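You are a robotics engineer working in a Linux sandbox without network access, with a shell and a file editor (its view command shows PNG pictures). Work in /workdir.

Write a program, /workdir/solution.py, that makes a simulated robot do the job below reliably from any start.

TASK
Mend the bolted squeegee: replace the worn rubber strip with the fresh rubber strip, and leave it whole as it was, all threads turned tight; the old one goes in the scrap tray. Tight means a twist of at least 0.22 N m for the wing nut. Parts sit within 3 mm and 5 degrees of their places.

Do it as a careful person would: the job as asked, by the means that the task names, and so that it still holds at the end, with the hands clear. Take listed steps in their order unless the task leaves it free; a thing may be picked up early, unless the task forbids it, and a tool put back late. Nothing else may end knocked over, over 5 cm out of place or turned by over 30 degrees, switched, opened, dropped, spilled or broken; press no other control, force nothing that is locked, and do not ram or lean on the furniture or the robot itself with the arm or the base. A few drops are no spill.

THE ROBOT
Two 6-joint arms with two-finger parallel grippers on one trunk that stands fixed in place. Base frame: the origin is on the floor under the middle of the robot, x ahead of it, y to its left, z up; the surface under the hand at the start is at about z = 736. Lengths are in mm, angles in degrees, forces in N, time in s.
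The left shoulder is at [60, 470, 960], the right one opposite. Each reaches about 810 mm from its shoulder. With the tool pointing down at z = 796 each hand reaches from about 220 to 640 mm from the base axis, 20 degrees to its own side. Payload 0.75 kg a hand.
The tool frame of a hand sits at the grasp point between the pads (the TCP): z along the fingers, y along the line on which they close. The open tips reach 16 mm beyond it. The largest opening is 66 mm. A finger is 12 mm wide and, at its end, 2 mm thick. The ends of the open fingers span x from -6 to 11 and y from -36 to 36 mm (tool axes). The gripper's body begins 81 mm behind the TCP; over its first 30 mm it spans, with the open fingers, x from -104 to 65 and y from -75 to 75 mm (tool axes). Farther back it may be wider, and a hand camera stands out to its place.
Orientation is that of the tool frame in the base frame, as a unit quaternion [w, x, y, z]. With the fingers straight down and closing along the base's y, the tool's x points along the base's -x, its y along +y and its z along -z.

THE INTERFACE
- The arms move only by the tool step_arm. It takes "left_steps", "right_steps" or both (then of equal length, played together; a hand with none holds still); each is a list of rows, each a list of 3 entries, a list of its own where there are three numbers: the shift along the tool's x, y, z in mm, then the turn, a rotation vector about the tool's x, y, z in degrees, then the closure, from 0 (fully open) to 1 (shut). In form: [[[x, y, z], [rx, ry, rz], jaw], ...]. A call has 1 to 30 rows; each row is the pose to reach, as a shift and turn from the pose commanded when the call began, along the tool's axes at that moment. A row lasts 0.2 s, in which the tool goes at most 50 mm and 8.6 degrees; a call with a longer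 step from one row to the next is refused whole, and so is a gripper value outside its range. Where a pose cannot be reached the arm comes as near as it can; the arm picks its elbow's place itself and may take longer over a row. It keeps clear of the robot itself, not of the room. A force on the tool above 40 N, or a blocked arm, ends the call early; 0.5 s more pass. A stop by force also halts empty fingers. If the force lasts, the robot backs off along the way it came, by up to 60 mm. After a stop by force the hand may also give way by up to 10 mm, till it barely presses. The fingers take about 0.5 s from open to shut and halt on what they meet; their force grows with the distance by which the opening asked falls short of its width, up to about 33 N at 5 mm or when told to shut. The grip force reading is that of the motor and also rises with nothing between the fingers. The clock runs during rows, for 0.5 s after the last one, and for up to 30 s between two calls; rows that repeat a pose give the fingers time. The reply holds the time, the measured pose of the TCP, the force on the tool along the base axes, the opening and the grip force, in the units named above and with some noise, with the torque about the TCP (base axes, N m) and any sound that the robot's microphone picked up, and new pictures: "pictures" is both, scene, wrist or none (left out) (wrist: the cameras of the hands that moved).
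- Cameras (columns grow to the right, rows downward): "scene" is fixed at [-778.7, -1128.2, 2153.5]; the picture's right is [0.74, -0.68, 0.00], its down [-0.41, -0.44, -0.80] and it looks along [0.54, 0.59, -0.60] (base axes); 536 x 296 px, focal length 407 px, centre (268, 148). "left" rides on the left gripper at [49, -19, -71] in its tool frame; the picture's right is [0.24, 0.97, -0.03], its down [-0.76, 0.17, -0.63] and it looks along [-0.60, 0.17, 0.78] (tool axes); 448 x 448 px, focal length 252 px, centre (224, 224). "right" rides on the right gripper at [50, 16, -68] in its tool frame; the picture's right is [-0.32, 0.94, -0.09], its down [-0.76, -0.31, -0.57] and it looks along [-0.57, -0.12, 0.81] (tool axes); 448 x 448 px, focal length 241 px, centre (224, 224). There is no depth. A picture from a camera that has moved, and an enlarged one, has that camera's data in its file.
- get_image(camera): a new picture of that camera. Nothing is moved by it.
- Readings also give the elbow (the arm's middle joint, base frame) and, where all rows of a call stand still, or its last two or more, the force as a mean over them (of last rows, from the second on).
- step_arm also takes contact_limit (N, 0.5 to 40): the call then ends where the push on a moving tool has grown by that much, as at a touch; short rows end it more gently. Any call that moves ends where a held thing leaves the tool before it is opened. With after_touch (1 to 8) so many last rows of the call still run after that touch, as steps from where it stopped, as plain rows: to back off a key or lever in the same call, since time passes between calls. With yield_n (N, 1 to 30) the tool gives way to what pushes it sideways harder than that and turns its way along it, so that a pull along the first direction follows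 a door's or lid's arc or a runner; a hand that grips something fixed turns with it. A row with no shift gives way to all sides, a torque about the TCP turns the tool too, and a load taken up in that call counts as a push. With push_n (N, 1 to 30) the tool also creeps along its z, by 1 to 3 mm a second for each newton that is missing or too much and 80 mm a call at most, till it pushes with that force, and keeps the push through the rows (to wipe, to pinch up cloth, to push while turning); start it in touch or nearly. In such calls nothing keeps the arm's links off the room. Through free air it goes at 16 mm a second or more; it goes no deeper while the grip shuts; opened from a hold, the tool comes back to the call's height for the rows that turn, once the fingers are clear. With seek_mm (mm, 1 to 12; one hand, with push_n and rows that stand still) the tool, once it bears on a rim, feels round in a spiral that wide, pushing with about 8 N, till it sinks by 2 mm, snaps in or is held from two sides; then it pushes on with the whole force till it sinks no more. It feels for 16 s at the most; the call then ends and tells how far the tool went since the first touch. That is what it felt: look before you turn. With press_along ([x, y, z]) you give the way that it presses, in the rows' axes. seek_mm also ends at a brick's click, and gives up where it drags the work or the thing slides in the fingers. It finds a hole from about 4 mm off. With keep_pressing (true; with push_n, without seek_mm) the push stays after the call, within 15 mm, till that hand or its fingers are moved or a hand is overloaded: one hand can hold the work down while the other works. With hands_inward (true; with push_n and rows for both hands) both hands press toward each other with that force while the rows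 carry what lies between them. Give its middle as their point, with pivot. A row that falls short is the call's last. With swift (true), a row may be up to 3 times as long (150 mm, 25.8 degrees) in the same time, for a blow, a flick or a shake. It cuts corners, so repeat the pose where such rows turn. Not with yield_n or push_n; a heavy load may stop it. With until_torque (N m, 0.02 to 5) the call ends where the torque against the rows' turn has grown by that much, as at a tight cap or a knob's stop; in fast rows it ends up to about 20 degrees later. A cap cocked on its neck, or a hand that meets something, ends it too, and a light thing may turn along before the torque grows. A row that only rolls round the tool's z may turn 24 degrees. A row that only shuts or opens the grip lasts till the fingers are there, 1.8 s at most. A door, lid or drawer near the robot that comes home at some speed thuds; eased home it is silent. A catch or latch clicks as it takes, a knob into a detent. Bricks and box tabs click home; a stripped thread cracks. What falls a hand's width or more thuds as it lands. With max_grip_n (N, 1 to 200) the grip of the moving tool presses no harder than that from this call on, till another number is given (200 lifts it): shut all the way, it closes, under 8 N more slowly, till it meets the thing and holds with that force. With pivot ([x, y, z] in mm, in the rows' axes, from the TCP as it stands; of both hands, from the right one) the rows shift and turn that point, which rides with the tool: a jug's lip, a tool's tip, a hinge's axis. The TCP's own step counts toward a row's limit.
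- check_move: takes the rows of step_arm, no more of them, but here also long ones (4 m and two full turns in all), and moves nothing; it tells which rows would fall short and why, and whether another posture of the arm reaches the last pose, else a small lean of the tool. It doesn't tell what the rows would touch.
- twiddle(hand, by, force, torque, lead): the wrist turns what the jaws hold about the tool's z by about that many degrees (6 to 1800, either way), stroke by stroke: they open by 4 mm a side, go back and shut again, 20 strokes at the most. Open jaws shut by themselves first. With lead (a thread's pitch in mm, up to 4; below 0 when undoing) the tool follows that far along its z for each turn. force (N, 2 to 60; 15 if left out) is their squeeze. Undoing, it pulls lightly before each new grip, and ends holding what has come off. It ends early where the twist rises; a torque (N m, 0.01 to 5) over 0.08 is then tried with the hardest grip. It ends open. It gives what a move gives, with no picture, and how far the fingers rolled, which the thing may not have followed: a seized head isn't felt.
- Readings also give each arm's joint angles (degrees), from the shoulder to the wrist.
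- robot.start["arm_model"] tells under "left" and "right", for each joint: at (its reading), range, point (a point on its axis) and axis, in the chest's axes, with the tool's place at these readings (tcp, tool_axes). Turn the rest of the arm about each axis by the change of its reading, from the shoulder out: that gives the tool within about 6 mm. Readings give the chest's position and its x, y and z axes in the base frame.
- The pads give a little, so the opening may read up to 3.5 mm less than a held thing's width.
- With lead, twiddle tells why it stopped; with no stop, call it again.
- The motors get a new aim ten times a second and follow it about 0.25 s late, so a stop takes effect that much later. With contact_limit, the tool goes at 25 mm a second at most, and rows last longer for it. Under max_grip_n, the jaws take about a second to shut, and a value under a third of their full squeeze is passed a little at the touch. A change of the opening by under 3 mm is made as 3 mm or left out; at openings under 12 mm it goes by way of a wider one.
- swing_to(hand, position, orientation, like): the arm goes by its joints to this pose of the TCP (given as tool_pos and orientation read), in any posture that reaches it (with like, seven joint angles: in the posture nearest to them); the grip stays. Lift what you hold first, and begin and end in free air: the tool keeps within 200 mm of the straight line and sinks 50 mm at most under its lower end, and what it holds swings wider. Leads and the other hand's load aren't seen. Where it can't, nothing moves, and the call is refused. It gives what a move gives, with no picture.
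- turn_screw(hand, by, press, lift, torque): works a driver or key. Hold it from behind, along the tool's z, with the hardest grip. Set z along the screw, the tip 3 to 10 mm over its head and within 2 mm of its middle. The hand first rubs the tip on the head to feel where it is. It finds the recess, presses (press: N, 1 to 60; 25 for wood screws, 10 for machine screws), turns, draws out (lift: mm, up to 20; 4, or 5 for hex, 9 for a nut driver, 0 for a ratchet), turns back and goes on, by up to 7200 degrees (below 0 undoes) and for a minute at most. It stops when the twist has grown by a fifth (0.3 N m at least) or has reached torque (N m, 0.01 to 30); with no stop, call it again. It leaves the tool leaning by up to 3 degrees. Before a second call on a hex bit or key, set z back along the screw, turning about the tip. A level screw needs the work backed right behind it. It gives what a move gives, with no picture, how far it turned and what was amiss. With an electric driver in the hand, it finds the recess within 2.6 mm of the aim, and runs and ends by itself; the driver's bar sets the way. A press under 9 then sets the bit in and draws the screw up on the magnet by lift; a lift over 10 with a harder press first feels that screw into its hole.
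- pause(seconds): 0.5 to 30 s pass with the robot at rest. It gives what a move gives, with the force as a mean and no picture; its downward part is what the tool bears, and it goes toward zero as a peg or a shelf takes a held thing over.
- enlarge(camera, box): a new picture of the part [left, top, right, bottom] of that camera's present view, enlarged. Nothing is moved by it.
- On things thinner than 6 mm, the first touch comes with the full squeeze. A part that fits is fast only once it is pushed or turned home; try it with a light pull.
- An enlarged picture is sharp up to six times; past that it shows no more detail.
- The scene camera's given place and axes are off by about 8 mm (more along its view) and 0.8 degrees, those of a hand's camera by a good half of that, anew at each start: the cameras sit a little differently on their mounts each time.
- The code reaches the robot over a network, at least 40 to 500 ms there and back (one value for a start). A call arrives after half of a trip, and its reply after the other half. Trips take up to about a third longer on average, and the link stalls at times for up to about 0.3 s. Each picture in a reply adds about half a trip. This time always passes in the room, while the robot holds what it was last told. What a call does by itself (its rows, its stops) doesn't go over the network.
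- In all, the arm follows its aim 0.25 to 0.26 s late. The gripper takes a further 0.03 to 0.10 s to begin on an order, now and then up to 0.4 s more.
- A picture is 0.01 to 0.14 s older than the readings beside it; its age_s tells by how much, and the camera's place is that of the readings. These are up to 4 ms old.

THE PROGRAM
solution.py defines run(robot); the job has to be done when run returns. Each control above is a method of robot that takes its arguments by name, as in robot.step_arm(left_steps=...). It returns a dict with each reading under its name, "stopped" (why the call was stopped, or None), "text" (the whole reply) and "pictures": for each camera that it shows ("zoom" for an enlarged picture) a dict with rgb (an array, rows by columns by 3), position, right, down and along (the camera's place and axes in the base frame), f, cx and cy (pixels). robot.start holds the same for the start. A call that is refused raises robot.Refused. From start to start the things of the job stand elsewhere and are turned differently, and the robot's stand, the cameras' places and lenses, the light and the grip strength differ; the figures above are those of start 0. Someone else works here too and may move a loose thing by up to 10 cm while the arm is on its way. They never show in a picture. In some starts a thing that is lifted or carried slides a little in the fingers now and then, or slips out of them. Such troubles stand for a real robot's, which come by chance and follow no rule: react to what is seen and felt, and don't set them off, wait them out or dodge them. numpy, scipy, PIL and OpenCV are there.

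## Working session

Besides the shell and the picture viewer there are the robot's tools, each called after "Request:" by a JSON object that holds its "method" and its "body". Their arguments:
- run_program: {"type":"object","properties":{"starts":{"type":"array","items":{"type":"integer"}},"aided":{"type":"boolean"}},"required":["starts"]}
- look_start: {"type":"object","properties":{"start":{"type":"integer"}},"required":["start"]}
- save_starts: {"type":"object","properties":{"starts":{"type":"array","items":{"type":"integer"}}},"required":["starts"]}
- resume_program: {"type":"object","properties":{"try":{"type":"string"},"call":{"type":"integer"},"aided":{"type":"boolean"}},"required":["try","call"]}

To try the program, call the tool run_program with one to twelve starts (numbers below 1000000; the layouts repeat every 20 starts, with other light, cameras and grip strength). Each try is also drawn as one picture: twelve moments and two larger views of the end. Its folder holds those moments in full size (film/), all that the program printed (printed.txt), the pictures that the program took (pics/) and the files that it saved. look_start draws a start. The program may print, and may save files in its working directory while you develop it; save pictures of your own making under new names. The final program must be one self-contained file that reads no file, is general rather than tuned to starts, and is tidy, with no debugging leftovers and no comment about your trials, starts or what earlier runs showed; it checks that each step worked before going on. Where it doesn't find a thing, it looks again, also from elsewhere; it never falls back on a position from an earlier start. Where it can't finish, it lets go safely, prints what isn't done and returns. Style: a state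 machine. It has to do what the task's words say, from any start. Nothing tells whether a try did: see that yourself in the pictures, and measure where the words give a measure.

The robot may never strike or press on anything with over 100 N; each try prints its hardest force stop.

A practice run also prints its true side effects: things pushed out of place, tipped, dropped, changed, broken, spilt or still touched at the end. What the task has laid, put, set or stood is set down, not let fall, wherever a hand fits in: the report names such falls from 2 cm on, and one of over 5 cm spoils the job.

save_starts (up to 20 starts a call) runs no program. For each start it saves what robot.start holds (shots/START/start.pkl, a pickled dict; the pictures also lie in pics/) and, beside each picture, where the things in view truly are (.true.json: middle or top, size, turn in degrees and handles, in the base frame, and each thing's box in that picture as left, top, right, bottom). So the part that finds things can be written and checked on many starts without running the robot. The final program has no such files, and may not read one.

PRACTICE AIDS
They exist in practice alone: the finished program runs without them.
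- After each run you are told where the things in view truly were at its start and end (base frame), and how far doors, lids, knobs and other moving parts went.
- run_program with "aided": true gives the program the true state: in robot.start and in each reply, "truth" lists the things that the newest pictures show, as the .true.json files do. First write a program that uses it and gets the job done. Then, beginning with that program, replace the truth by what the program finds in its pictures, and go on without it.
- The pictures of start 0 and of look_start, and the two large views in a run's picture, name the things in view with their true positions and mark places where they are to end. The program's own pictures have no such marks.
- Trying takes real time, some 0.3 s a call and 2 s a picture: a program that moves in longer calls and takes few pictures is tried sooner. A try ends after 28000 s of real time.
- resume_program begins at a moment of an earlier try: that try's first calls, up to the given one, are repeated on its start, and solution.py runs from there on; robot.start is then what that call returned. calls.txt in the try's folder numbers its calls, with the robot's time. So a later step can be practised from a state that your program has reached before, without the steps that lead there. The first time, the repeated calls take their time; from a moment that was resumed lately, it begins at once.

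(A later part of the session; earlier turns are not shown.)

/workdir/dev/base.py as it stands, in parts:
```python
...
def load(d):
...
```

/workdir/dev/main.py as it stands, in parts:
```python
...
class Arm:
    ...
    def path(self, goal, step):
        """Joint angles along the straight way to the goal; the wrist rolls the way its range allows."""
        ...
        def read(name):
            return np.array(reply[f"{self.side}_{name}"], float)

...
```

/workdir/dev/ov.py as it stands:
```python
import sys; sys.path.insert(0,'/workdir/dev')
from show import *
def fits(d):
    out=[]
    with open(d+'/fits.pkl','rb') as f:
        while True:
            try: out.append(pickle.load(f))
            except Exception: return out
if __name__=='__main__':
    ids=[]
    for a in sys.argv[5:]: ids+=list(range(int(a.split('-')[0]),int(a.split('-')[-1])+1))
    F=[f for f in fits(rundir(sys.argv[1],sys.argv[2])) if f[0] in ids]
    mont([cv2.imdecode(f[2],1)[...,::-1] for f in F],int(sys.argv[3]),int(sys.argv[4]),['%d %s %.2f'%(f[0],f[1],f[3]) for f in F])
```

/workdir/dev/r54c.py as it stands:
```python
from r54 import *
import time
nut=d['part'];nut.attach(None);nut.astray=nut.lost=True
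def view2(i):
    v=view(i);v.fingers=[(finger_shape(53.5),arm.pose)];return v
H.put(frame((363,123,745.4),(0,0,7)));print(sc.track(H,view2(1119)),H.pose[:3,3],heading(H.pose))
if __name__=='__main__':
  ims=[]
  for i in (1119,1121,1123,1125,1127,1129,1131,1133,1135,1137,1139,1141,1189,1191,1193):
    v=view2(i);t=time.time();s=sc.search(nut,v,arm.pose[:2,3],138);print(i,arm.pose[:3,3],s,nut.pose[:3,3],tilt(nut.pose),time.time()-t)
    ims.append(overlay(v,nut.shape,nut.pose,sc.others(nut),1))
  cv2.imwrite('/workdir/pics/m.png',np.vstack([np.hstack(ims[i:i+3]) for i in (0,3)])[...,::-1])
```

```bash
cd /workdir; cat src/1_shapes.py src/3_arm.py
```

```text
"""Mend the bolted squeegee: swap the worn rubber strip for the fresh one.

The left hand undoes the wing nuts, lays them and the clamp bar on the parts
board, and passes the worn strip to the right hand, which lays it in the scrap
tray. The left hand then fits the fresh strip, the bar and the nuts.

Things are found by fitting their outlines to the hand cameras' pictures.
Lengths are in mm, angles in degrees; poses are 4 x 4 matrices.
"""
from contextlib import suppress
from itertools import product

import cv2
import numpy as np
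from numpy.linalg import inv, norm
from scipy.ndimage import gaussian_filter1d
from scipy.optimize import least_squares
from scipy.spatial import ConvexHull
from scipy.spatial.transform import Rotation


class Setback(Exception):
    """A step did not work out as its check demands."""


# ---------------------------------------------------------------- geometry

def rot(vector):
    return Rotation.from_rotvec(vector, degrees=True).as_matrix()


def rotvec(pose):
    return Rotation.from_matrix(pose[:3, :3]).as_rotvec(degrees=True)


def frame(place=(0, 0, 0), turn=(0, 0, 0)):
    pose = np.eye(4)
    pose[:3, :3], pose[:3, 3] = rot(turn), place
    return pose


def up(height):
    return frame((0, 0, height))


def spin(angle):
    return frame(turn=(0, 0, angle))


def apply(pose, points):
    return np.asarray(points, float) @ pose[:3, :3].T + pose[:3, 3]


def unit(vectors):
    return vectors / np.maximum(norm(vectors, axis=-1, keepdims=True), 1e-12)


def wrap(angle, period=360):
    return (angle + period / 2) % period - period / 2


def heading(pose):
    return np.degrees(np.arctan2(pose[1, 0], pose[0, 0]))


def tilt(pose):
    return np.degrees(np.arccos(np.clip(pose[2, 2], -1, 1)))


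def level(pose):
    return frame(pose[:3, 3], (0, 0, heading(pose)))


def error(pose, goal):
    """Shift and turn from pose to goal, along the base axes."""
    return np.r_[goal[:3, 3] - pose[:3, 3], rotvec(goal @ inv(pose))]


def over(pose, place, yaw=0, pitch=0):
    """Pose of a tool that points down at a place in the given frame."""
    return pose @ frame(place, (0, 0, yaw)) @ frame(turn=(0, 180 + pitch, 0))


def steepened(tool, pivot, lean):
    """The tool's pose, turned about a point till it leans no more than this from straight down."""
    excess = max(180 - tilt(tool) - lean, 0)
    return frame(pivot, unit(np.cross(tool[:3, 2], (0, 0, -1))) * excess) @ frame(-pivot) @ tool


# ------------------------------------------------------------------ shapes

TABLE, BOARD, REST, WOOD, WORN, FRESH, STEEL, BRASS, RED, FINGER, HOLE, BLIND, STUD = range(13)
COLOURS = [(215, 195, 160), (140, 120, 95), (200, 160, 110), (160, 108, 62), (235, 140, 45), (60, 160, 100),
           (195, 195, 198), (185, 140, 45), (170, 40, 35), (35, 35, 35), (30, 30, 30), (0, 0, 0), (130, 130, 130)]


class Solid:
    """A convex body of one stuff. The outline of a traced one is sought in pictures."""

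    def __init__(self, points, stuff, traced=True):
        self.points, self.stuff, self.traced = np.asarray(points, float), stuff, traced
        self.middle = self.points.mean(0)
        self.radius = norm(self.points - self.middle, axis=1).max()
        hull = ConvexHull(self.points)
        planes = hull.equations
        self.planes = planes[np.unique(planes.round(4) + 0., axis=0, return_index=True)[1]]
        bent = (planes[:, None, :3] * planes[hull.neighbors, :3]).sum(2) < .99999
        face, corner = np.nonzero(bent & (hull.neighbors > np.arange(len(planes))[:, None]))
        self.ends = self.points[hull.simplices[face[:, None], (corner[:, None] + [1, 2]) % 3]]
        self.sides = planes[np.c_[face, hull.neighbors[face, corner]]]

    def outline(self, eye, spacing):
        """Points along the outline as seen from the eye, and its outward normals there."""
        facing = self.sides @ np.r_[eye, 1] > 0
        ends = self.ends[facing[:, 0] != facing[:, 1]]
        if not len(ends):
            return np.zeros((0, 3)), np.zeros((0, 3))
        span = norm(unit(ends[:, 0] - eye) - unit(ends[:, 1] - eye), axis=1) / spacing
        total = np.r_[0, np.cumsum(span)]
        at = np.linspace(0, total[-1], max(int(total[-1]), 14), endpoint=False) + .01
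        edge = np.clip(np.searchsorted(total, at) - 1, 0, len(span) - 1)
        along = ends[edge, 1] - ends[edge, 0]
        points = ends[edge, 0] + along * ((at - total[edge]) / span[edge])[:, None]
        normals = unit(np.cross(points - eye, along))
        return points, normals * np.sign(((points - self.middle) * normals).sum(1))[:, None]

    def hit(self, eye, rays):
        """Distance along each ray to the solid; infinite where it misses."""
        to = self.middle - eye
        close = to @ to - (rays @ to) ** 2 < self.radius ** 2
        depth = np.full(len(rays), np.inf)
        if close.any():
            rate = rays[close] @ self.planes[:, :3].T + 1e-12
            at = -(self.planes @ np.r_[eye, 1]) / rate
            enter, leave = np.where(rate < 0, at, -np.inf).max(1), np.where(rate > 0, at, np.inf).min(1)
            depth[close] = np.where((enter < leave) & (enter > 0), enter, np.inf)
        return depth


def block(xs, ys, zs, stuff, rounding=0., traced=True):
    ball = unit(np.array([p for p in product(range(3), repeat=3) if max(p) == 2], float)) if rounding else np.ones((1, 3))
    corners = zip(product(xs, ys, zs), product((-1, 1), repeat=3))
    return Solid(np.vstack([corner + rounding * (ball - 1) * signs for corner, signs in corners]), stuff, traced)


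def lathe(y, rings, stuff, traced=True):
    angles = np.linspace(0, 2 * np.pi, 24, endpoint=False)
    return Solid([(r * np.cos(a), y + r * np.sin(a), z) for r, z in rings for a in angles], stuff, traced)


def disc(y, z, radius, stuff):
    return lathe(y, [(radius, z - .03), (radius, z + .03)], stuff)


def moved(solids, pose=np.eye(4), scale=1.):
    return [Solid(apply(pose, solid.points * scale), solid.stuff, solid.traced) for solid in solids]


# Sizes before scaling. Each part's origin is the middle of its (middle) hole on its underside;
# the squeegee's is on the table under the middle stud, with x toward its grip.
STUDS = (0, 70, -70)                       # the middle nut goes on first: it keeps the bar on all three
STRIP_SEAT, BAR_SEAT, NUT_SEAT, STUD_TOP = 12, 21, 29, 40
BOARD_TOP, REST_TOP, TRAY_FLOOR, TRAY_TOP = 10.5, 19.5, 4, 29
SHORT = .97                                # scale under which a strip counts as short
BENDS = 33, 20                             # how far from its middle a short and a long strip bend
FLAT, RESTING, HANGING = 0., 3.5, 8.       # how far the ends droop
WING_SPAN, HUB_WIDTH, PITCH = 34.1, 14.2, 1.


def stud_shape(y=0.):
    return lathe(y, [(3, STRIP_SEAT), (3, STUD_TOP - 1), (2, STUD_TOP)], STUD)


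def handle_shape():
    return [block((-16, 76), (-100, 100), (0, 12), WOOD, 2), block((44.5, 76), (-100, 100), (4, 30), WOOD, 5.5),
            *map(stud_shape, STUDS)]


def strip_shape(stuff, bend, droops):
    solids = [block((-36, 12), (-bend - 1, bend + 1), (0, 9), stuff), disc(0, 9, 3.7, HOLE)]
    for side, droop in zip((-1, 1), droops):
        hinge = frame((0, bend * side, 4.5))
        end = [block((-36, 12), ((bend - 1) * side, 100 * side), (0, 9), stuff), disc(70 * side, 9, 3.7, HOLE)]
        solids += moved(end, hinge @ frame(turn=(-droop * side, 0, 0)) @ inv(hinge))
    return solids


def bar_shape():
    """The bar's sides mirror the room, so only its top is traced."""
    return [block((-12, 12), (-100, 100), (7.95, 8), STEEL)] + [disc(y, 8, 3.7, HOLE) for y in STUDS]


def nut_shape():
    wing = ((5.2, 11.6), (11.4, 20.5), (WING_SPAN / 2, 19.5), (16.5, 10.9), (7, 1.2))
    return [lathe(0, [(HUB_WIDTH / 2, 0), (HUB_WIDTH / 2, 12)], BRASS), disc(0, 12, 3.36, HOLE), disc(0, 0, 3.36, HOLE)] + \
        [Solid([(x, side * y, z) for y, z in wing for x in (-1.95, 1.95)], BRASS) for side in (-1, 1)]


def nut_room():
    """The room that a nut may take up, whichever way its wings stand."""
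    return [lathe(0, [(8, -1), (18, 10), (18, 23)], BLIND, False)]


def board_shape():
    rests = [block(xs, (y - 4.3, y + 4.3), (BOARD_TOP, REST_TOP), REST) for xs in ((-50, -11), (88, 141)) for y in (-35.5, 35.5)]
    return [block((-155, 155), (-120, 120), (0, BOARD_TOP), BOARD)] + rests


def tray_shape(height, length=241.):
    posts = [lathe(y * (length / 2 - 6), [(5.5, 0), (6, 1), (6, height - 1), (5, height)], RED).points + (42 * x, 0, 0)
             for x, y in product((-1, 1), repeat=2)]
    return [Solid(np.vstack(posts), RED)]


def finger_shape(gap, stuff=BLIND):
    blade = ((16, (-.35, 9.6), (-.5, 1.1)), (-30, (-16.85, 18.5), (4.1, 21.8)))
    root = ((-28, (-18, 23), (2, 26)), (-65, (-32, 27), (3, 40)))
    return [Solid([(x, side * (gap / 2 + y), z) for z, xs, ys in cuts for x in xs for y in ys], kind, kind != BLIND)
            for side in (-1, 1) for cuts, kind in ((blade, stuff), (root, BLIND))]


# -------------------------------------------------------------------- arms

JOINTS = [0, 1, 3, 4, 5, 6]                             # the moving joints among the seven readings
STIFFNESS = np.array([4.6, 4.6, 4., 2.4, 2.4, .22])     # N m for each degree that a joint trails
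OPEN, TIPS = 66., 16.                                   # widest opening; fingertips beyond the TCP
PAD = np.array([4.5, 0, 13])                            # where a pad bears on a flat part
REACH = 575.                                            # farthest that a wrist works from its shoulder
FRONT = 252.                                            # least x at which an upright tool clears the trunk


class Arm:
    """One arm with its camera. It aims beyond each goal by what friction holds back."""

    def __init__(self, robot, side):
        self.robot, self.side = robot, side
        model, chest = robot.start["arm_model"][side], np.array(robot.start["chest position"])
        self.home, self.limits = np.array(model["at"])[JOINTS], np.array(model["range"])[JOINTS]
        self.points, self.axes = np.array(model["point"])[JOINTS] + chest, unit(np.array(model["axis"])[JOINTS])
        self.tool_at_home = frame(model["tcp"] + chest, rotvec(np.transpose(model["tool_axes"])))
        self.camera = inv(self.tool_at_home) @ camera_pose(robot.start["pictures"][side])
        self.camera_found = False
        self.wrist_place = apply(inv(self.tool_at_home), self.points[4])
        self.offsets = np.zeros(6)
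        self.opening = OPEN
        self.note(robot.start)
        self.rest()

    def forward(self, angles):
        """The tool's pose at these joint angles, and how it changes with each."""
        pose, axes, points = np.eye(4), [], []
        for axis, point, turn in zip(self.axes, self.points, rot(self.axes * (angles - self.home)[:, None])):
            axes.append(pose[:3, :3] @ axis)
            points.append(apply(pose, point))
            pose = pose @ np.vstack([np.c_[turn, point - turn @ point], [0, 0, 0, 1]])
        pose = pose @ self.tool_at_home
        return pose, np.hstack([np.radians(np.cross(axes, pose[:3, 3] - points)), axes]).T

    def solve(self, goal, angles):
        """Joint readings, near the given ones, at which the tool truly stands at the goal."""
        for _ in range(60):
            pose, rates = self.forward(angles + self.offsets)
            miss = error(pose, goal)
            if abs(miss).max() < 1e-3:
                return angles
            step = np.linalg.solve(rates.T @ rates + 1e-3 * np.eye(6), rates.T @ miss)
            angles = angles + step * min(1, 15 / abs(step).max())
        raise Setback(f"the {self.side} hand cannot reach its goal")

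    def path(self, goal, step):
        """Joint angles along the straight way to the goal; the wrist rolls the way its range allows."""
        shift = goal[:3, 3] - self.pose[:3, 3]
        normal = np.cross(self.pose[:3, 2], goal[:3, 2])
        lean = unit(normal) * np.degrees(np.arctan2(norm(normal), self.pose[:3, 2] @ goal[:3, 2]))
        shares = np.linspace(0, 1, int(max(norm(shift) / step, norm(lean) / 6)) + 2)[1:]
        path = [self.angles]
        for share in shares:
            pose = frame(turn=lean * share) @ self.pose
            pose[:3, 3] = self.pose[:3, 3] + shift * share
            path.append(self.solve(pose, path[-1]))
        path = np.array(path)
        roll = heading(inv(pose) @ goal) * np.sign(self.axes[5] @ self.tool_at_home[:3, 2])
        path[1:, 5] += shares * (wrap(path[-1, 5] + roll) - path[-1, 5])
        finer = np.linspace(0, 1, max(len(path), int(abs(path[-1, 5] - path[0, 5]) / 24)))
        return np.transpose([np.interp(finer, np.r_[0, shares], joint) for joint in path.T])

    def wrist(self, goal):
        """The last joint's angle at the goal. That of the left arm falls as the tool rolls about its z."""
        return self.path(goal, 100)[-1, 5]

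    def handier(self, pose, wrist=0.):
        """The pose or its half turn, whichever brings the last joint nearer to the given angle."""
        return min((pose, pose @ spin(180)), key=lambda goal: abs(self.wrist(goal) - wrist))

    def shortfall(self, place, margin):
        """The level shift that brings a place within reach of the upright tool, with a margin."""
        out = (place - self.points[0]) * (1, 1, 0)
        return unit(out) * min(0, REACH - margin - norm(out)) + (max(0, FRONT + margin - place[0]), 0, 0)

    def in_reach(self, pose):
        """The pose, shifted level as far as the arm needs to reach it."""
        out = apply(pose, self.wrist_place) - self.points[1]
        distance = np.clip(norm(out[:2]), 230, np.sqrt(REACH ** 2 - out[2] ** 2))
        return frame((*(unit(out[:2]) * distance - out[:2]), 0)) @ pose

    def strain(self, pose):
        """A measure of how hard the pose is to take."""
        reached = self.in_reach(pose)
        return 10 * norm(error(pose, reached)) + abs(self.wrist(reached))

    def note(self, reply):
        def read(name):
            return np.array(reply[f"{self.side}_{name}"], float)

        tool = frame(read("tool_pos"), Rotation.from_quat(np.roll(read("orientation"), -1)).as_rotvec(degrees=True))
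        angles = read("joint angles")[JOINTS]
        pose, rates = self.forward(angles)
        self.angles = angles + np.linalg.solve(rates.T @ rates + .3 * np.eye(6), rates.T @ error(pose, tool))
        self.gap = float(read("finger_gap"))
        self.correct(self.offsets)

    def correct(self, offsets):
        """Takes the joints to stand this far from their readings."""
        self.offsets = offsets
        self.pose, self.rates = self.forward(self.angles + offsets)

    def lead(self, angles, way):
        """How far the command has to run ahead of joints that move up (1) or down (-1), or rest (0)."""
        stretch = norm(self.forward(angles)[0][:2, 3] - self.points[0, :2]) / 1000 - .24
        rising = np.array([.12, .2 - 1.8 * stretch, .15, .12, .2, .2])
        falling = np.array([-.12, -1.3 - 5.5 * stretch, -.75, -.12, -.2, -.2])
        return (rising + falling) / 2 + way * (rising - falling) / 2

    def rest(self):
        """Commands the arm to where it stands, so that the commanded pose is known again after a stop of either arm."""
        angles = np.clip(self.angles + self.lead(self.angles, 0), *(self.limits + (1, -1)).T)
        pose = self.forward(angles)[0]
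        try:
            self.note(self.robot.swing_to(
                hand=self.side, position=pose[:3, 3].tolist(), like=np.insert(angles, 2, 0).tolist(),
                orientation=np.roll(Rotation.from_matrix(pose[:3, :3]).as_quat(), 1).tolist()))
            self.command = pose
        except self.robot.Refused:
            self.command = self.forward(self.angles)[0]

    def play(self, rows, **options):
        """One call, of rows given as (pose relative to the commanded one, opening). Tells whether torque ended it."""
        steps = [[pose[:3, 3].round(4).tolist(), rotvec(pose).round(4).tolist(), 1 - opening / OPEN] for pose, opening in rows]
        reply = self.robot.step_arm(**{f"{self.side}_steps": steps}, **options)
        self.note(reply)
        self.command, self.opening = self.command @ rows[-1][0], rows[-1][1]
        stop = reply["stopped"] or next((f"{key}: {reply[key]}" for key in reply if "out of reach" in key), None)
        if stop:
            self.rest()
            if "torque grew" not in stop:
                raise Setback(stop)
        return bool(stop)

    def aim(self, commands, wiggle=0.):
        """Commands these joint angles one after the other. A wiggle of the wrist keeps a part from binding on the studs."""
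        poses = [self.command]
        for angles in [angles + (0, 0, 0, 0, 0, wiggle * (-1) ** k) for k, angles in enumerate(commands[:-1])] + commands[-1:]:
            last = poses[-1]
            change = inv(last) @ self.forward(angles)[0]
            count = int(max(norm(change[:3, 3]) / 48, norm(rotvec(change)) / 8.3)) + 1
            poses += [last @ frame(change[:3, 3] * k / count, rotvec(change) * k / count) for k in range(1, count + 1)]
        for first in range(1, len(poses), 20):
            self.play([(inv(self.command) @ pose, self.opening) for pose in poses[first:first + 20]])

    def move(self, goal, step=25., wiggle=0.):
        """Goes straight to the goal."""
        path = self.path(goal, step)
        ways = np.clip(np.diff(path, axis=0) * (len(path) - 1) / .15, -1, 1)
        commands = [angles + self.lead(angles, way) for angles, way in zip(path[1:], ways)]
        self.aim(commands + commands[-1:], wiggle)

    def rise(self, height, step=10., wiggle=0.):
        self.move(up(height) @ self.pose, step, wiggle)

    def settle(self, goal, across=.4, height=1., lean=1., yaw=.5):
        """Nudges the fewest joints that will do until the tool is this near the goal."""
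        allowed = np.array([across, across, height, lean, lean, yaw])
        boost = np.zeros(6)
        for _ in range(10):
            miss, rates = error(self.pose, goal) / allowed, self.rates / allowed[:, None]
            if max(norm(miss[:2]), *abs(miss[2:])) < 1:
                return
            steps = [np.linalg.lstsq(rates * used, miss, rcond=None)[0] * used for used in product((0, 1), repeat=6)][1:]
            step = min(steps, key=lambda s: (norm(miss - rates @ s) / .6) ** 4 + norm(.09 * rates[:, s != 0]) ** 2)
            way, wanted = np.sign(step), self.angles + step
            command = wanted + self.lead(self.angles, way) + boost
            self.aim([command + way * .3, command - way * [.12, .25, .25, .15, .2, .2]])
            boost = np.clip(boost + .5 * abs(way) * np.clip(wanted - self.angles, -.4, .4), -.7, .7)

    def grip(self, opening, force=200):
        self.play([(np.eye(4), min(opening, OPEN))] * 3, max_grip_n=force)

    def roll(self, angle, step=23.5, **options):
        parts = int(abs(angle) / 179.99) + 1
        angles = np.linspace(0, angle / parts, int(abs(angle) / parts / step) + 2)[1:]
        return any(self.play([(spin(a), self.opening) for a in angles], **options) for _ in range(parts))

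    def press(self, force):
        """Bears straight down with about this force."""
        give = np.degrees(self.rates[2]) * -force / 1000 / STIFFNESS * [0, 1, 1, 0, 0, 0]
        self.aim([self.angles + self.lead(self.angles, np.sign(give)) + give] * 2)

    def dip(self, goal, depth=3.):
        """Sinks through the goal, from this far above it to as far below.

        The shoulder moves alone, so that friction cannot bend the way.
        """
        shoulder = np.eye(6)[1]
        self.settle(frame(self.rates[:3, 1] / self.rates[2, 1] * depth) @ goal, across=.35, height=.8, yaw=.3)
        turn = (goal[2, 3] - depth - self.pose[2, 3]) / self.rates[2, 1]
        command = self.solve(self.command, self.angles - self.offsets) + self.offsets
        command[1] = self.angles[1] + self.lead(self.angles, np.sign(turn))[1]
        self.aim([command + shoulder * turn * share for share in np.linspace(0, 1, 8)], 1.)

    def look(self):
        picture = self.robot.get_image(camera=self.side)["pictures"][self.side]
        return View(picture, self.pose @ self.camera, [(finger_shape(self.gap), self.pose)])

    def zoom(self, view, point, half):
        centre = np.clip(view.pixel(apply(inv(view.eye), point)), half, view.size - half).astype(int)
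        reply = self.robot.enlarge(camera=self.side, box=np.r_[centre - half, centre + half].tolist())
        return View(reply["pictures"]["zoom"], view.eye, view.fingers)

    def find_camera(self):
        """Measures where the camera sits on the hand, from the open fingers' outline."""
        view, shape, spread = self.look(), finger_shape(OPEN, FINGER), (3, 3, 3, .3, .3, .3)
        view.fingers = []
        guesses = [self.pose @ frame((x, y, 0)) for x in (-6, 0, 6) for y in (-5, 5)]
        pose = best_fit([view], shape, guesses, spread, (), (25, 14, 8, 4, 3))[0]
        pose[:3, :3] = self.pose[:3, :3]
        views = [view] + [self.zoom(view, apply(pose, (2, y, 4)), 56) for y in (-36, 36)]
        pose, share = fit(views, shape, pose, spread, (), (12, 6, 4, 3))
        if share > .5:
            self.camera, self.camera_found = inv(pose) @ view.eye, True
```

```bash
cd /workdir; cat src/2_vision.py; cat dev/ex9.py; cat dev/harness.py; cat dev/sub.py
```

```text
# ------------------------------------------------------------------ vision

def tint(rgb):
    """Colour on log scales, so that differences do not depend on the light."""
    r, g, b = np.moveaxis(np.log(np.asarray(rgb, np.float32) + 12), -1, 0)
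    return np.stack([r - g, (r + g) / 2 - b, (r + g + b) / 6], -1)


TINTS = tint(COLOURS)


def camera_pose(picture):
    axes = np.array([picture["right"], picture["down"], picture["along"]]).T
    return frame(picture["position"], rotvec(axes))


def cast(bodies, rays):
    """Depth and stuff that rays from the origin meet among bodies, given as (solids, pose)."""
    depth, stuff = np.full(len(rays), 1e6), np.full(len(rays), TABLE)
    for solids, pose in bodies:
        eye, local = inv(pose)[:3, 3], rays @ pose[:3, :3]
        for solid in solids:
            at = solid.hit(eye, local)
            nearer = at < depth
            depth[nearer], stuff[nearer] = at[nearer], solid.stuff
    return depth, stuff


class View:
    """A picture, the pose of its camera, and the fingers that stand in it."""

    def __init__(self, picture, eye, fingers=()):
        self.rgb = picture["rgb"].astype(np.float32)
        self.tint = tint(self.rgb)
        self.focal, self.centre = picture["f"], np.array([picture["cx"], picture["cy"]]) - .5
        self.size = np.array(self.rgb.shape[1::-1])
        self.eye, self.fingers = eye, list(fingers)

    def pixel(self, points):
        return points[..., :2] / np.maximum(points[..., 2:], 1e-3) * self.focal + self.centre

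    def ray(self, pixels):
        return unit(np.c_[(pixels - self.centre) / self.focal, np.ones(len(pixels))])

    def shows(self, pixels):
        return (pixels > 3).all(-1) & (pixels < self.size - 4).all(-1)

    def edges(self, solids, pose, others, margin):
        """The visible outline: its points, pixels and normals, and the stuff inside and outside."""
        bodies = [(shape, inv(self.eye) @ place) for shape, place in [(solids, pose), *others, *self.fingers]]
        seen = bodies[0][1]
        outlines = [(*solid.outline(inv(seen)[:3, 3], 4 / self.focal), solid.stuff) for solid in solids if solid.traced]
        rows = np.vstack([np.c_[points, normals, np.full(len(points), stuff)] for points, normals, stuff in outlines])
        rows = rows[self.shows(self.pixel(apply(seen, rows[:, :3])))]
        points, own = apply(seen, rows[:, :3]), rows[:, 6].astype(int)
        pixels, normals = self.pixel(points), unit((rows[:, 3:6] @ seen[:3, :3].T)[:, :2])
        probes = np.vstack([pixels + step * normals for step in (-.3, 1, margin, -margin)])
        depth, stuff = (found.reshape(4, -1) for found in cast(bodies, self.ray(probes)))
        ok = (stuff[0] == own) & (depth[0] > norm(points, axis=1) - 4) & (stuff[1] != own) & (stuff != BLIND).all(0)
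        return rows[ok, :3], pixels[ok], normals[ok], own[ok], stuff[1, ok]

    @staticmethod
    def slopes(image, pixels, normals, steps, blur):
        """How the image changes along each normal."""
        line = pixels[:, None] + normals[:, None] * steps[:, None]
        aside = normals[:, None, ::-1] * [1.3, -1.3]
        cuts = [cv2.remap(image, (line + side * aside).astype(np.float32), None, cv2.INTER_LINEAR,
                          borderMode=cv2.BORDER_REPLICATE) for side in (-1, 0, 1)]
        return gaussian_filter1d(np.mean(cuts, axis=0), blur, axis=1, order=1)

    def match(self, pixels, normals, inner, outer, reach):
        """Where the expected change of colour lies along each normal, and how clear it is."""
        blur = max(.8, reach / 5)
        steps = np.arange(-reach - int(2 * blur) - 2, reach + int(2 * blur) + 3)
        change = TINTS[outer] - TINTS[inner]
        change[inner == HOLE], change[outer == HOLE] = (0, 0, .3), (0, 0, -.3)
        slope = self.slopes(self.tint, pixels, normals, steps, blur) * 2.5 * np.hypot(blur, .8)
        agreed = np.maximum((slope * unit(change)[:, None]).sum(2), 0)
        score = agreed ** 2 / (norm(slope, axis=2) + 1e-6) / norm(change, axis=1)[:, None]
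        # Steel mirrors the room and the wood ends in its own shadow, so any change will do there.
        either = (inner == STUD) | (inner == STEEL) & (outer == FRESH) | (inner == WOOD) & (outer <= BOARD)
        score[either] = norm(slope[either], axis=2) / .8
        best = np.argmax(np.sqrt(score) * np.exp(-.5 * (steps / reach) ** 2) * (abs(steps) <= reach), axis=1)
        each = np.arange(len(pixels))
        weight = np.clip(score[each, best] / .3, 0, 1) * (abs(steps[best]) < reach)
        if reach <= 4:
            score = norm(self.slopes(self.rgb, pixels, normals, steps, .8), axis=2)
            best = np.argmax(score * (abs(steps - steps[best, None]) <= 1), axis=1)
        best = best.clip(1, len(steps) - 2)
        before, peak, after = (score[each, best + k] for k in (-1, 0, 1))
        fine = np.clip((before - after) / np.minimum(2 * (before - 2 * peak + after), -1e-9), -.7, .7)
        return pixels + normals * (steps[best] + fine)[:, None], weight

    def search(self, solids, pose, others, span, cell):
        """Likely poses of a shape that lies as in the given pose, but shifted up to span and turned."""
        def grid(half):
            steps = np.arange(-int(half / cell), int(half / cell) + 1) * cell
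            return np.stack([*np.meshgrid(steps, steps), np.zeros((len(steps),) * 2)], -1)

        points = np.vstack([apply(pose, solid.points) for solid in solids])
        middle = (points.min(0) + points.max(0)) / 2
        plane = grid(norm((points - middle)[:, :2], axis=1).max() + 4 * cell)
        rays = unit(plane.reshape(-1, 3) - (0, 0, 3000))
        stuff = cast([(solids, frame(-middle - (0, 0, 3000)) @ pose)], rays)[1].reshape(plane.shape[:2])
        mask = cv2.dilate(np.float32(stuff != TABLE), np.ones((7, 7))) * (stuff != BLIND)
        pattern = (TINTS[stuff] - TINTS[stuff][mask > 0].mean(0)) * mask[..., None]

        plane = grid(span + plane.max()) + middle
        seen = apply(inv(self.eye), plane)
        pixels = self.pixel(seen)
        known = cast([(shape, inv(self.eye) @ place) for shape, place in self.fingers + others], unit(seen.reshape(-1, 3)))[1]
        known = known.reshape(plane.shape[:2])
        top = cv2.remap(cv2.GaussianBlur(self.tint, (0, 0), 1), pixels.astype(np.float32), None, cv2.INTER_LINEAR)
        covered = norm(top - TINTS[solids[0].stuff], axis=2) < norm(top - TINTS[known], axis=2)
        shown = self.shows(pixels) & ((known <= REST) | covered & (known != BLIND))
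        allowed = self.shows(pixels) & (norm(plane - middle, axis=2) < span)
        if shown.sum() < mask.sum() / 2:
            return []
        top = (top - np.median(top[shown], axis=0)) * shown[..., None]
        layers = np.dstack([top, (top ** 2).sum(2)])

        found = []
        for angle in range(0, 360, 10):
            turn = cv2.getRotationMatrix2D(((len(mask) - 1) / 2,) * 2, -angle, 1)
            kernel, window = (cv2.warpAffine(image, turn, mask.shape) for image in (pattern, mask))
            common = sum(cv2.filter2D(top[..., k], -1, kernel[..., k]) for k in range(3))
            sums = cv2.filter2D(layers, -1, window)
            score = 2 * common / (sums[..., 3] - (sums[..., :3] ** 2).sum(2) / window.sum() + (kernel ** 2).sum())
            for peak in np.argwhere((score == cv2.dilate(score, np.ones((9, 9)))) & (score > .25) & allowed):
                found.append((score[tuple(peak)], plane[tuple(peak)], angle))
        kept = []
        for _, place, angle in sorted(found, key=lambda peak: -peak[0]):
            if len(kept) < 6 and all(norm(place - p) > 6 * cell or abs(wrap(angle - a)) > 25 for p, a in kept):
                kept.append((place, angle))
        return [frame(place, (0, 0, angle)) @ frame(-middle) @ pose for place, angle in kept]


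def fit(views, solids, guess, spread, others=(), reaches=(16, 10, 6, 4, 3)):
    """Pose at which a shape's outline lies on the pictures' edges, and the share of it that does.

    spread tells how far the guess may be off, along and about the shape's own axes.
    """
    pose, prior, share = guess, np.diag(np.array(spread, float) ** -2), 0.
    for reach in reaches:
        found = []
        for view in views:
            points, pixels, normals, inner, outer = view.edges(solids, pose, others, min(reach, 6))
            if len(points) >= 10:
                found.append((view, points, normals, *view.match(pixels, normals, inner, outer, reach)))
        if not found:
            return guess, 0.
        for tolerance in np.geomspace(reach * .6, max(.6, reach / 6), 5):
            drift = inv(guess) @ pose
            curve, pull, good = prior.copy(), -prior @ np.r_[drift[:3, 3], rotvec(drift)], []
            for view, points, normals, pixels, weight in found:
                seen = inv(view.eye) @ pose
                local = apply(seen, points)
                miss = ((pixels - view.pixel(local)) * normals).sum(1)
                rate = np.c_[normals, -(normals * local[:, :2]).sum(1) / local[:, 2]] * view.focal / local[:, 2:] @ seen[:3, :3]
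                rate = np.c_[rate, np.radians(np.cross(points, rate))]
                trust = weight / (1 + (miss / tolerance) ** 2) ** 2 / tolerance / 4
                curve += rate.T @ (rate * trust[:, None])
                pull += rate.T @ (trust * miss)
                good.append((weight > .3) & (abs(miss) < 1.2))
            step = np.linalg.solve(curve, pull)
            pose, good = pose @ frame(step[:3], step[3:]), np.concatenate(good)
            share = good.sum() / max(len(good) + 6, 38)
    return pose, share


def best_fit(views, solids, guesses, *settings, favour=0.):
    """The best of the fits from several guesses. The others have to beat the first by the favour."""
    fits = [fit(views, solids, guess, *settings) for guess in guesses]
    return max(fits, key=lambda found: found[1] + favour * (found is fits[0]), default=(None, 0.))


from main import *
import main as M
def go(j,R):
    sc,arm,part=j.scene,j.left,j.part;top=STUD_TOP*sc.scale;turn=0;off=np.zeros(3)
    def goal(h,aside=0.): return j.tool_for(level(sc.handle.pose)@frame(off+(aside,part.seat[1],h),(0,0,turn)))
    def rel(): return (inv(level(sc.handle.pose))@part.pose)[:3,3]-(0,part.seat[1],top)
    for k in (1,2,0):
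        j.setbacks=k;turn=0;turn=error(goal(top),j.facing(goal(top)[:3,3],1))[5]
        j.travel(arm,goal(top+10)@frame((-10,0,0)))
        v=j.observe(part,arm);sc.track(sc.handle,v)
        z=arm.zoom(v,apply(part.pose,(0,0,-3))+3*arm.pose[:3,0],64);play=sc.stud_offset(part,z);print(R.n,'PLAY',play.round(2).tolist())
        p,s=fit([z],part.shape,part.pose,HELD[0],sc.others(part),HELD[1]);print(R.n,'ZNUT',round(s,2),(inv(arm.pose)@p)[:3,3],part.local[:3,3])
    for dx,dy in ((0,0),(0,.7),(0,-.7),(.7,0),(-.7,0),(0,1.4),(0,-1.4),(1.4,0),(-1.4,0)):
        off=play+(dx,dy,0)
        for h in (8,4):
            arm.settle(goal(top+h),across=.6,yaw=.4);sc.track(sc.handle,j.observe(part,arm))
        arm.dip(goal(top));sc.track(sc.handle,j.observe(part,arm));a=rel()
        j.work_in();sc.track(sc.handle,j.observe(part,arm));print(R.n,'RES',dx,dy,'dip',a,'work',rel(),'tilt',round(tilt(part.pose),1))
        arm.rise(sc.handle.pose[2,3]+top+9-part.pose[2,3],2,1.5)
import sys,pickle,time,traceback,os,types,io
sys.path.insert(0,'/workdir/dev')
from base import Log
import numpy as np, cv2
import main as M
from main import inv,rotvec,heading,level,error,apply
np.set_printoptions(precision=1,suppress=True,linewidth=220)
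STATES='survey survey_tray unscrew pick park hand_over scrap fit_on screw_on tighten finish recover slide_home draw_near pick_tipped press_home inspect give_up'.split()
def overlay(view,solids,pose,others,k=2):
    im=cv2.resize(view.rgb.astype(np.uint8),None,fx=k,fy=k,interpolation=cv2.INTER_CUBIC)
    try:
        P,px,n,a,b=view.edges(solids,pose,others,3);seen,w=view.match(px,n,a,b,3);good=(w>.3)&(abs(((seen-px)*n).sum(1))<1.2)
        for p,g in zip(px,good): cv2.circle(im,tuple(np.round(((p+.5)*k-.5)*8).astype(int)),9,(0,255,255) if g else (255,0,0),-1,cv2.LINE_AA,3)
    except Exception: pass
    return im
class P(pickle.Pickler):
    def persistent_id(s,o): return 'robot' if isinstance(o,Log) else None
def go(robot,resume=None,exp=None):
    real=sys.stdout;sys.stdout=open('out.txt','w',buffering=1);R=Log(robot);G={};os.makedirs('st',exist_ok=True);fits=open('fits.pkl','wb')
    def wrap(cls,name,after):
        f=getattr(cls,name)
        def g(*a,**k):
            n=R.n;r=f(*a,**k);after(r,n,*a,**k);return r
        g.__name__=name;setattr(cls,name,g)
    wrap(M.Arm,'move',lambda r,n,s,goal,*a,**k:print(R.n,s.side[0],'move',goal[:3,3],'err',error(s.pose,goal),'q5',round(s.angles[5])))
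    wrap(M.Arm,'settle',lambda r,n,s,goal,*a,**k:R.n>n and print(R.n,s.side[0],'settle',R.n-n,error(s.pose,goal)))
    wrap(M.Arm,'grip',lambda r,n,s,o,*a,**k:print(R.n,s.side[0],'grip',round(o),s.gap))
    wrap(M.Arm,'roll',lambda r,n,s,o,*a,**k:print(R.n,'roll',round(o),'q5',round(s.angles[5]),'STOP' if r else '',s.pose[:3,3],s.gap))
    wrap(M.Arm,'dip',lambda r,n,s,goal,*a,**k:print(R.n,'dip',error(s.pose,goal)))
    wrap(M.Scene,'droops',lambda r,n,*a:print(R.n,'droop',r))
    wrap(M.Arm,'press',lambda r,n,s,o,*a,**k:print(R.n,'press',o,s.pose[:3,3]))
    wrap(M.Arm,'find_camera',lambda r,n,s:print(R.n,'camera',r,s.camera[:3,3]))
    wrap(M,'calibrate',lambda r,n,*a:print('CAL',r[0],round(r[1],3),'left over',round(r[3],2)))
    def bf(r,n,views,solids,guesses,*a,**k): G['fit']=(r,views,solids,guesses,a)
    wrap(M,'best_fit',bf)
    def loc(r,n,s,thing,view,*a,**k):
        (pose,share),views,solids,guesses,st=G['fit']
        if pose is None: print(R.n,'  SEE',thing.name,'no guess');return
        g=min(guesses,key=lambda g:np.abs(error(g,pose)).sum())
        print(R.n,'  SEE',thing.name,'%.2f'%share,'' if r else 'FAIL',pose[:3,3],'h %.1f'%heading(pose),'d',error(g,pose),('loc '+str(thing.local[:3,3])) if thing.carrier else '')
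        pickle.dump((R.n,thing.name,cv2.imencode('.jpg',overlay(views[0],solids,pose,st[1])[...,::-1],[1,80])[1],share,pose,views[0].eye,guesses,st[0],st[2:],[[([(x.points.astype('f4'),x.stuff,x.traced) for x in so],T) for so,T in B] for B in([(solids,pose)],st[1],views[0].fingers)]),fits);fits.flush()
    wrap(M.Scene,'locate',loc)
    INJ=eval(open('/workdir/dev/inject').read());mv=M.Arm.move
    def move(s,goal,*a,**k):
        j=G.get('job');p=j and j.held(s);G['moves']=G.get('moves',0)+1
        I=p and next((i for i in INJ if i!='stop' and p.name.startswith(i[0])),None)
        if I and G['state']==I[1] and G['moves']>=I[2] and not (p.name[0:2]=='wi' and p.astray):
            INJ.remove(I);f=I[3];e=error(s.pose,goal)*f;g=M.frame(turn=e[3:])@s.pose;g[:3,3]=s.pose[:3,3]+e[:3];mv(s,g,*a,**k)
            if len(I)>4: mv(s,M.over(np.eye(4),s.pose[:3,3]+I[5],0,-I[4]))
            s.grip(s.gap+10);s.grip(0);raise M.Setback('the INJECTED slip')
        return mv(s,goal,*a,**k)
    M.Arm.move=move
    get=R.get_image
    def gi(**k):
        o=get(**k)
        if 'truth' in o: print(R.n,'    true',' '.join('%s%s/%.0f/%s'%(x['name'][:2],[round(c) for c in x['centre']],x['yaw'],x.get('tilt')) for x in o['truth'] if x['name'][:2] in('wi','cl','fr','wo','bo')))
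        return o
    R.get_image=gi
    for name in STATES:
        if hasattr(M.Job,name):
            def mk(name,f):
                def g(s,*a):
                    print(R.n,'=== STATE',name,s.part and s.part.name);G.update(job=s,state=name,moves=0)
                    if 'nutstop' in INJ and len(INJ)==1 and name=='unscrew' and not s.part.astray: raise SystemError('stop')
                    if 'stop' in INJ and name in('pick','screw_on') and s.part in s.scene.nuts and not s.part.astray and s.scene.bar.fast: raise SystemError('stop')
                    with open(f'st/{R.n}.pkl','wb') as h: P(h).dump((s.__dict__,name))
                    try: return f(s,*a)
                    except M.Setback as e: print(R.n,'!!! SETBACK',name,e);real.write(f'{R.n} {name}: {str(e)[4:40]}; ');raise
                g.__name__=name;return g
            setattr(M.Job,name,mk(name,getattr(M.Job,name)))
    if resume:
        u=pickle.Unpickler(open(resume,'rb'));u.persistent_load=lambda i:R;d,name=u.load();R.n=int(os.path.basename(resume)[:-4])
        for p in d['scene'].parts: p.__dict__.setdefault('fast',getattr(p,'tight',0) or p.carrier is d['scene'].handle and p not in d['scene'].nuts and d['scene'].worn.carrier is d['scene'].tray)
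        M.Job.__init__=lambda s,r:s.__dict__.update(d);sv=M.Job.survey
        def first(s): M.Job.survey=sv;return getattr(s,name)
        M.Job.survey=first
    t=time.process_time();M.SETBACKS=int(open('/workdir/dev/limit').read())
    try:
        if exp:
            import importlib;j=M.Job(R);importlib.import_module(exp).go(j,R)
        else: M.run(R)
    except Exception: traceback.print_exc(file=sys.stdout);real.write("")
    print('END cpu',time.process_time()-t);real.write(os.popen('tail -n 2 out.txt | head -n 1').read()[:60])
import glob
def sub(a,b,n=1):
    hits=[f for f in sorted(glob.glob('/workdir/src/*.py')) if a in open(f).read()]
    assert len(hits)==1,(hits,a)
    s=open(hits[0]).read();assert n==0 or s.count(a)==n,(s.count(a),a);open(hits[0],'w').write(s.replace(a,b))
def method(name,text,indent=4):
    import re
    pat=re.compile(r'^'+' '*indent+r'def '+name+r'\(.*?(?=^ {0,%d}[^\s]|\Z)'%indent,re.S|re.M)
    hits=[f for f in sorted(glob.glob('/workdir/src/*.py')) if pat.search(open(f).read())]
    assert len(hits)==1,(hits,name)
    s=open(hits[0]).read();assert len(pat.findall(s))==1,name
    old=pat.search(s).group(0);tail=old[len(old.rstrip('\n')):]
    open(hits[0],'w').write(pat.sub(lambda m:(text.strip('\n')+tail) if text.strip() else '',s))
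```

```bash
cd /workdir; ls runs | tail -30; cat > dev/bs.py <<'E'
import sys,glob,re,pickle
import numpy as np
sys.path.insert(0,'dev')
from main import *
np.set_printoptions(precision=1,suppress=True,linewidth=200)
for d in sorted(glob.glob(f'runs/{sys.argv[1]}_*')):
    try: L=open(d+'/out.txt').read().split('\n')
    except: continue
    st=[(int(l.split()[0]),l) for l in L if '=== STATE' in l]
    F=[];f=open(d+'/fits.pkl','rb')
    while 1:
        try: x=pickle.load(f);F.append((x[0],x[1],x[3],x[4]))
        except Exception: break
    for (n,l),(m,_) in zip(st,st[1:]):
        if 'fit_on' in l and 'nut' not in l:
            H=[p for k,nm,s,p in F if n<k<=m and nm=='squeegee' and s>.55]
            bad=any('SETBACK' in x and n<int(x.split()[0])<=m for x in L if x[:1].isdigit())
            print(d[5:],l.split('fit_on')[1][:6],'MISS' if bad else '    ',*[(inv(H[0])@h)[:2,3] for h in H[1:5]])
E
python3 dev/bs.py 056
```

```text
053_start37
054_start103
054_start105
054_start109
054_start110
054_start111
054_start112
054_start113
054_start114
054_start115
054_start117
054_start118
054_start119
055_start111
055_start115
055_start117
055_start119
056_start103
056_start111
056_start113
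056_start114
056_start117
056_start120
056_start121
056_start122
056_start124
056_start126
056_start127
056_start128
057_start122
056_start103  fresh      [ 0.1 -0.3] [0.3 0.1] [ 0.8 -0.1]
056_start103  clamp      [-0.2 -0.5] [-0.5 -0.5] [-0.5  0.6]
056_start111  fresh      [-0.1 -0.3] [ 0.  -0.5] [-0.3 -0.4]
056_start111  clamp MISS [-0.1 -1. ] [-0.2 -1.2] [-0.1 -1.1] [ 0.1 -1.2]
056_start111  clamp MISS [-0.3 -0.7] [-0.3 -0.9] [-0.6 -0.9] [-0.1 -0.6]
056_start111  clamp      [-0.1 -0.9] [-0.  -1.5] [-0.1 -3.3]
056_start113  fresh MISS [-0.1 -0.3] [-0.8 -1. ] [-1.3 -1.2] [-0.9 -3.3]
056_start113  clamp      [-0.2  0.4] [-0.  0.] [-0.8  1.3]
056_start114  fresh      [-0.4  0. ] [ 0.3 -0.3] [0.3 0.6]
056_start114  clamp      [-0.7 -0.7] [-0.7 -1. ] [-0.3 -0.1]
056_start117  fresh      [0.1 0. ] [ 0.3 -0.2] [0.8 0.8]
056_start117  clamp      [-0.9  0.1] [-0.4  0.2] [-0.1  1.2]
056_start120  fresh      [-0.1  0.2] [ 0.1 -0.1] [-1.   0.4]
056_start120  clamp      [-0.   0.1] [-0.1  0.1] [-1.4 -0.1]
056_start121  fresh      [0.  0.1] [0.  0.1] [-1.1  0.6]
056_start121  clamp      [-0.2  1. ] [-0.3  1.1] [-2.7  1.1]
056_start122  fresh      [-0.3 -0.3] [-0.  -0.1] [-0.1  1.2]
056_start122  clamp      [-0.2 -0.5] [-0.2 -0.6] [-0.   0.3]
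056_start124  fresh      [0.1 0.3] [ 0.1 -0.1] [0.1 0.9]
056_start124  clamp      [-0.3 -0.2] [-0.2 -0.1] [-0.6  0.8]
056_start126  fresh      [0.2 0.3] [0.3 0. ] [0.9 0.9]
056_start126  clamp      [1.1 0.3] [0.9 0.5] [0.4 0.5]
056_start127  fresh      [ 0.  -0.4] [ 0.  -0.4] [0.2 0. ] [0.2 0. ]
056_start127  clamp      [ 0.3 -0.3] [ 0.1 -0.3] [-1.1 -0.2]
056_start128  fresh      [0. 0.] [-0.2 -0. ] [ 0.1 -0.5] [-2.3  0.2]
056_start128  clamp      [0.5 0.4] [0.  0.8] [-1.9  0.6]
```

```bash
cd /workdir; grep -n "STATE\|SETBACK" runs/056_start122/out.txt | tail -48 | cut -c1-130; cat dev/r54d.py; cat dev/lg.py; cat dev/mm.py
```

```text
783:646 === STATE scrap worn strip
797:655 === STATE pick fresh strip
813:666 === STATE fit_on fresh strip
844:697 === STATE press_home fresh strip
860:711 === STATE pick clamp bar
875:730 === STATE fit_on clamp bar
902:765 === STATE press_home clamp bar
918:779 === STATE pick wing nut
933:793 === STATE fit_on wing nut
964:836 === STATE screw_on wing nut
1116:976 === STATE tighten wing nut
1138:993 === STATE pick wing nut
1153:1004 === STATE fit_on wing nut
1189:1033 !!! SETBACK fit_on the wing nut does not go onto the studs
1191:1033 === STATE recover wing nut
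1195:1038 === STATE fit_on wing nut
1232:1073 !!! SETBACK fit_on the wing nut does not go onto the studs
1234:1073 === STATE recover wing nut
1238:1078 === STATE fit_on wing nut
1280:1111 !!! SETBACK fit_on the wing nut binds on the studs
1282:1111 === STATE recover wing nut
1312:1131 === STATE pick wing nut
1322:1147 !!! SETBACK pick the fingers shut on 12 mm, not on 35 mm
1324:1147 === STATE recover wing nut
1329:1153 === STATE pick wing nut
1334:1156 !!! SETBACK pick the wing nut is not where it was
1336:1156 === STATE recover wing nut
1348:1166 === STATE pick wing nut
1353:1169 !!! SETBACK pick the wing nut is not where it was
1355:1169 === STATE recover wing nut
1380:1187 === STATE pick wing nut
1390:1198 !!! SETBACK pick the fingers shut on 13 mm, not on 35 mm
1392:1198 === STATE recover wing nut
1397:1204 === STATE pick wing nut
1402:1207 !!! SETBACK pick the wing nut is not where it was
1404:1207 === STATE recover wing nut
1420:1219 === STATE pick wing nut
1433:1230 === STATE fit_on wing nut
1444:1236 !!! SETBACK fit_on the squeegee is not where it was
1446:1236 === STATE recover wing nut
1505:1277 === STATE recover wing nut
1564:1318 === STATE recover wing nut
1623:1359 === STATE recover wing nut
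1682:1400 === STATE recover wing nut
1741:1441 === STATE recover wing nut
1745:1446 === STATE give_up wing nut
1748:1448 === STATE park wing nut
1755:1451 !!! SETBACK park the parts board is not where it was
from r54c import *
for i in (1119,1121,1123,1125,1127):
    v=view2(i);seat=level(H.pose)@frame(nut.seat)
    g=[seat@frame((1,0,9),(0,30,0))@spin(a) for a in (-20,0,20)]
    p,s=best_fit([v],nut.shape,g,FALLEN[0],sc.others(nut),FALLEN[1]);print(i,'true',round(s,2),(inv(seat)@p)[:3,3],round(tilt(p)),len(v.edges(nut.shape,p,sc.others(nut),3)[0]))
    ground=frame((*arm.pose[:2,3],sc.table+BOARD_TOP))
    for k,post in (('u24',up(24)),('c',ON_SIDE[-1])):
        G=v.search(nut.shape,ground@post,sc.others(nut),138,138/70)
        for x in G[:3]:
            p,s=fit([v],nut.shape,x,FALLEN[0],sc.others(nut),FALLEN[1]);print('   ',k,(inv(seat)@x)[:3,3],round(heading(inv(seat)@x)),'->',round(s,2),(inv(seat)@p)[:3,3],round(tilt(p)))
import sys,glob,re
d=glob.glob(f'/workdir/runs/{int(sys.argv[1]):03d}_start{sys.argv[2]}')[0];a,b=map(int,sys.argv[3].split('-'));keep=sys.argv[4].split(',') if len(sys.argv)>4 else []
for l in open(d+'/out.txt'):
    m=re.match(r'(\d+) ',l)
    if m and a<=int(m.group(1))<=b:
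        if '  true' in l:
            t=[x for x in re.findall(r'\w\w\[.*?\]/\S+',l) if x[:2] in keep]
            if t: print('     ',*t)
        else: print(re.sub(r' +',' ',l.rstrip())[:230])
# mm.py cols size run:start:ids[o] ...   (o = overlay)
import sys; sys.path.insert(0,'/workdir/dev')
from ov import *
ims=[];lab=[]
for a in sys.argv[3:]:
    r,s,ids=a.split(':');o=ids.endswith('o');ids=ids.rstrip('o')
    ids=[i for x in ids.split(',') for i in range(int(x.split('-')[0]),int(x.split('-')[-1])+1)];d=rundir(r,s)
    if o:
        for f in fits(d):
            if f[0] in ids: ims.append(cv2.imdecode(f[2],1)[...,::-1]);lab.append('s%s %d %s %.2f'%(s,f[0],f[1],f[3]))
    else:
        for x in pics(d):
            if x[0] in ids: ims.append(x[2]['rgb']);lab.append(f's{s} {x[0]}')
mont(ims,int(sys.argv[1]),int(sys.argv[2]),lab)
```

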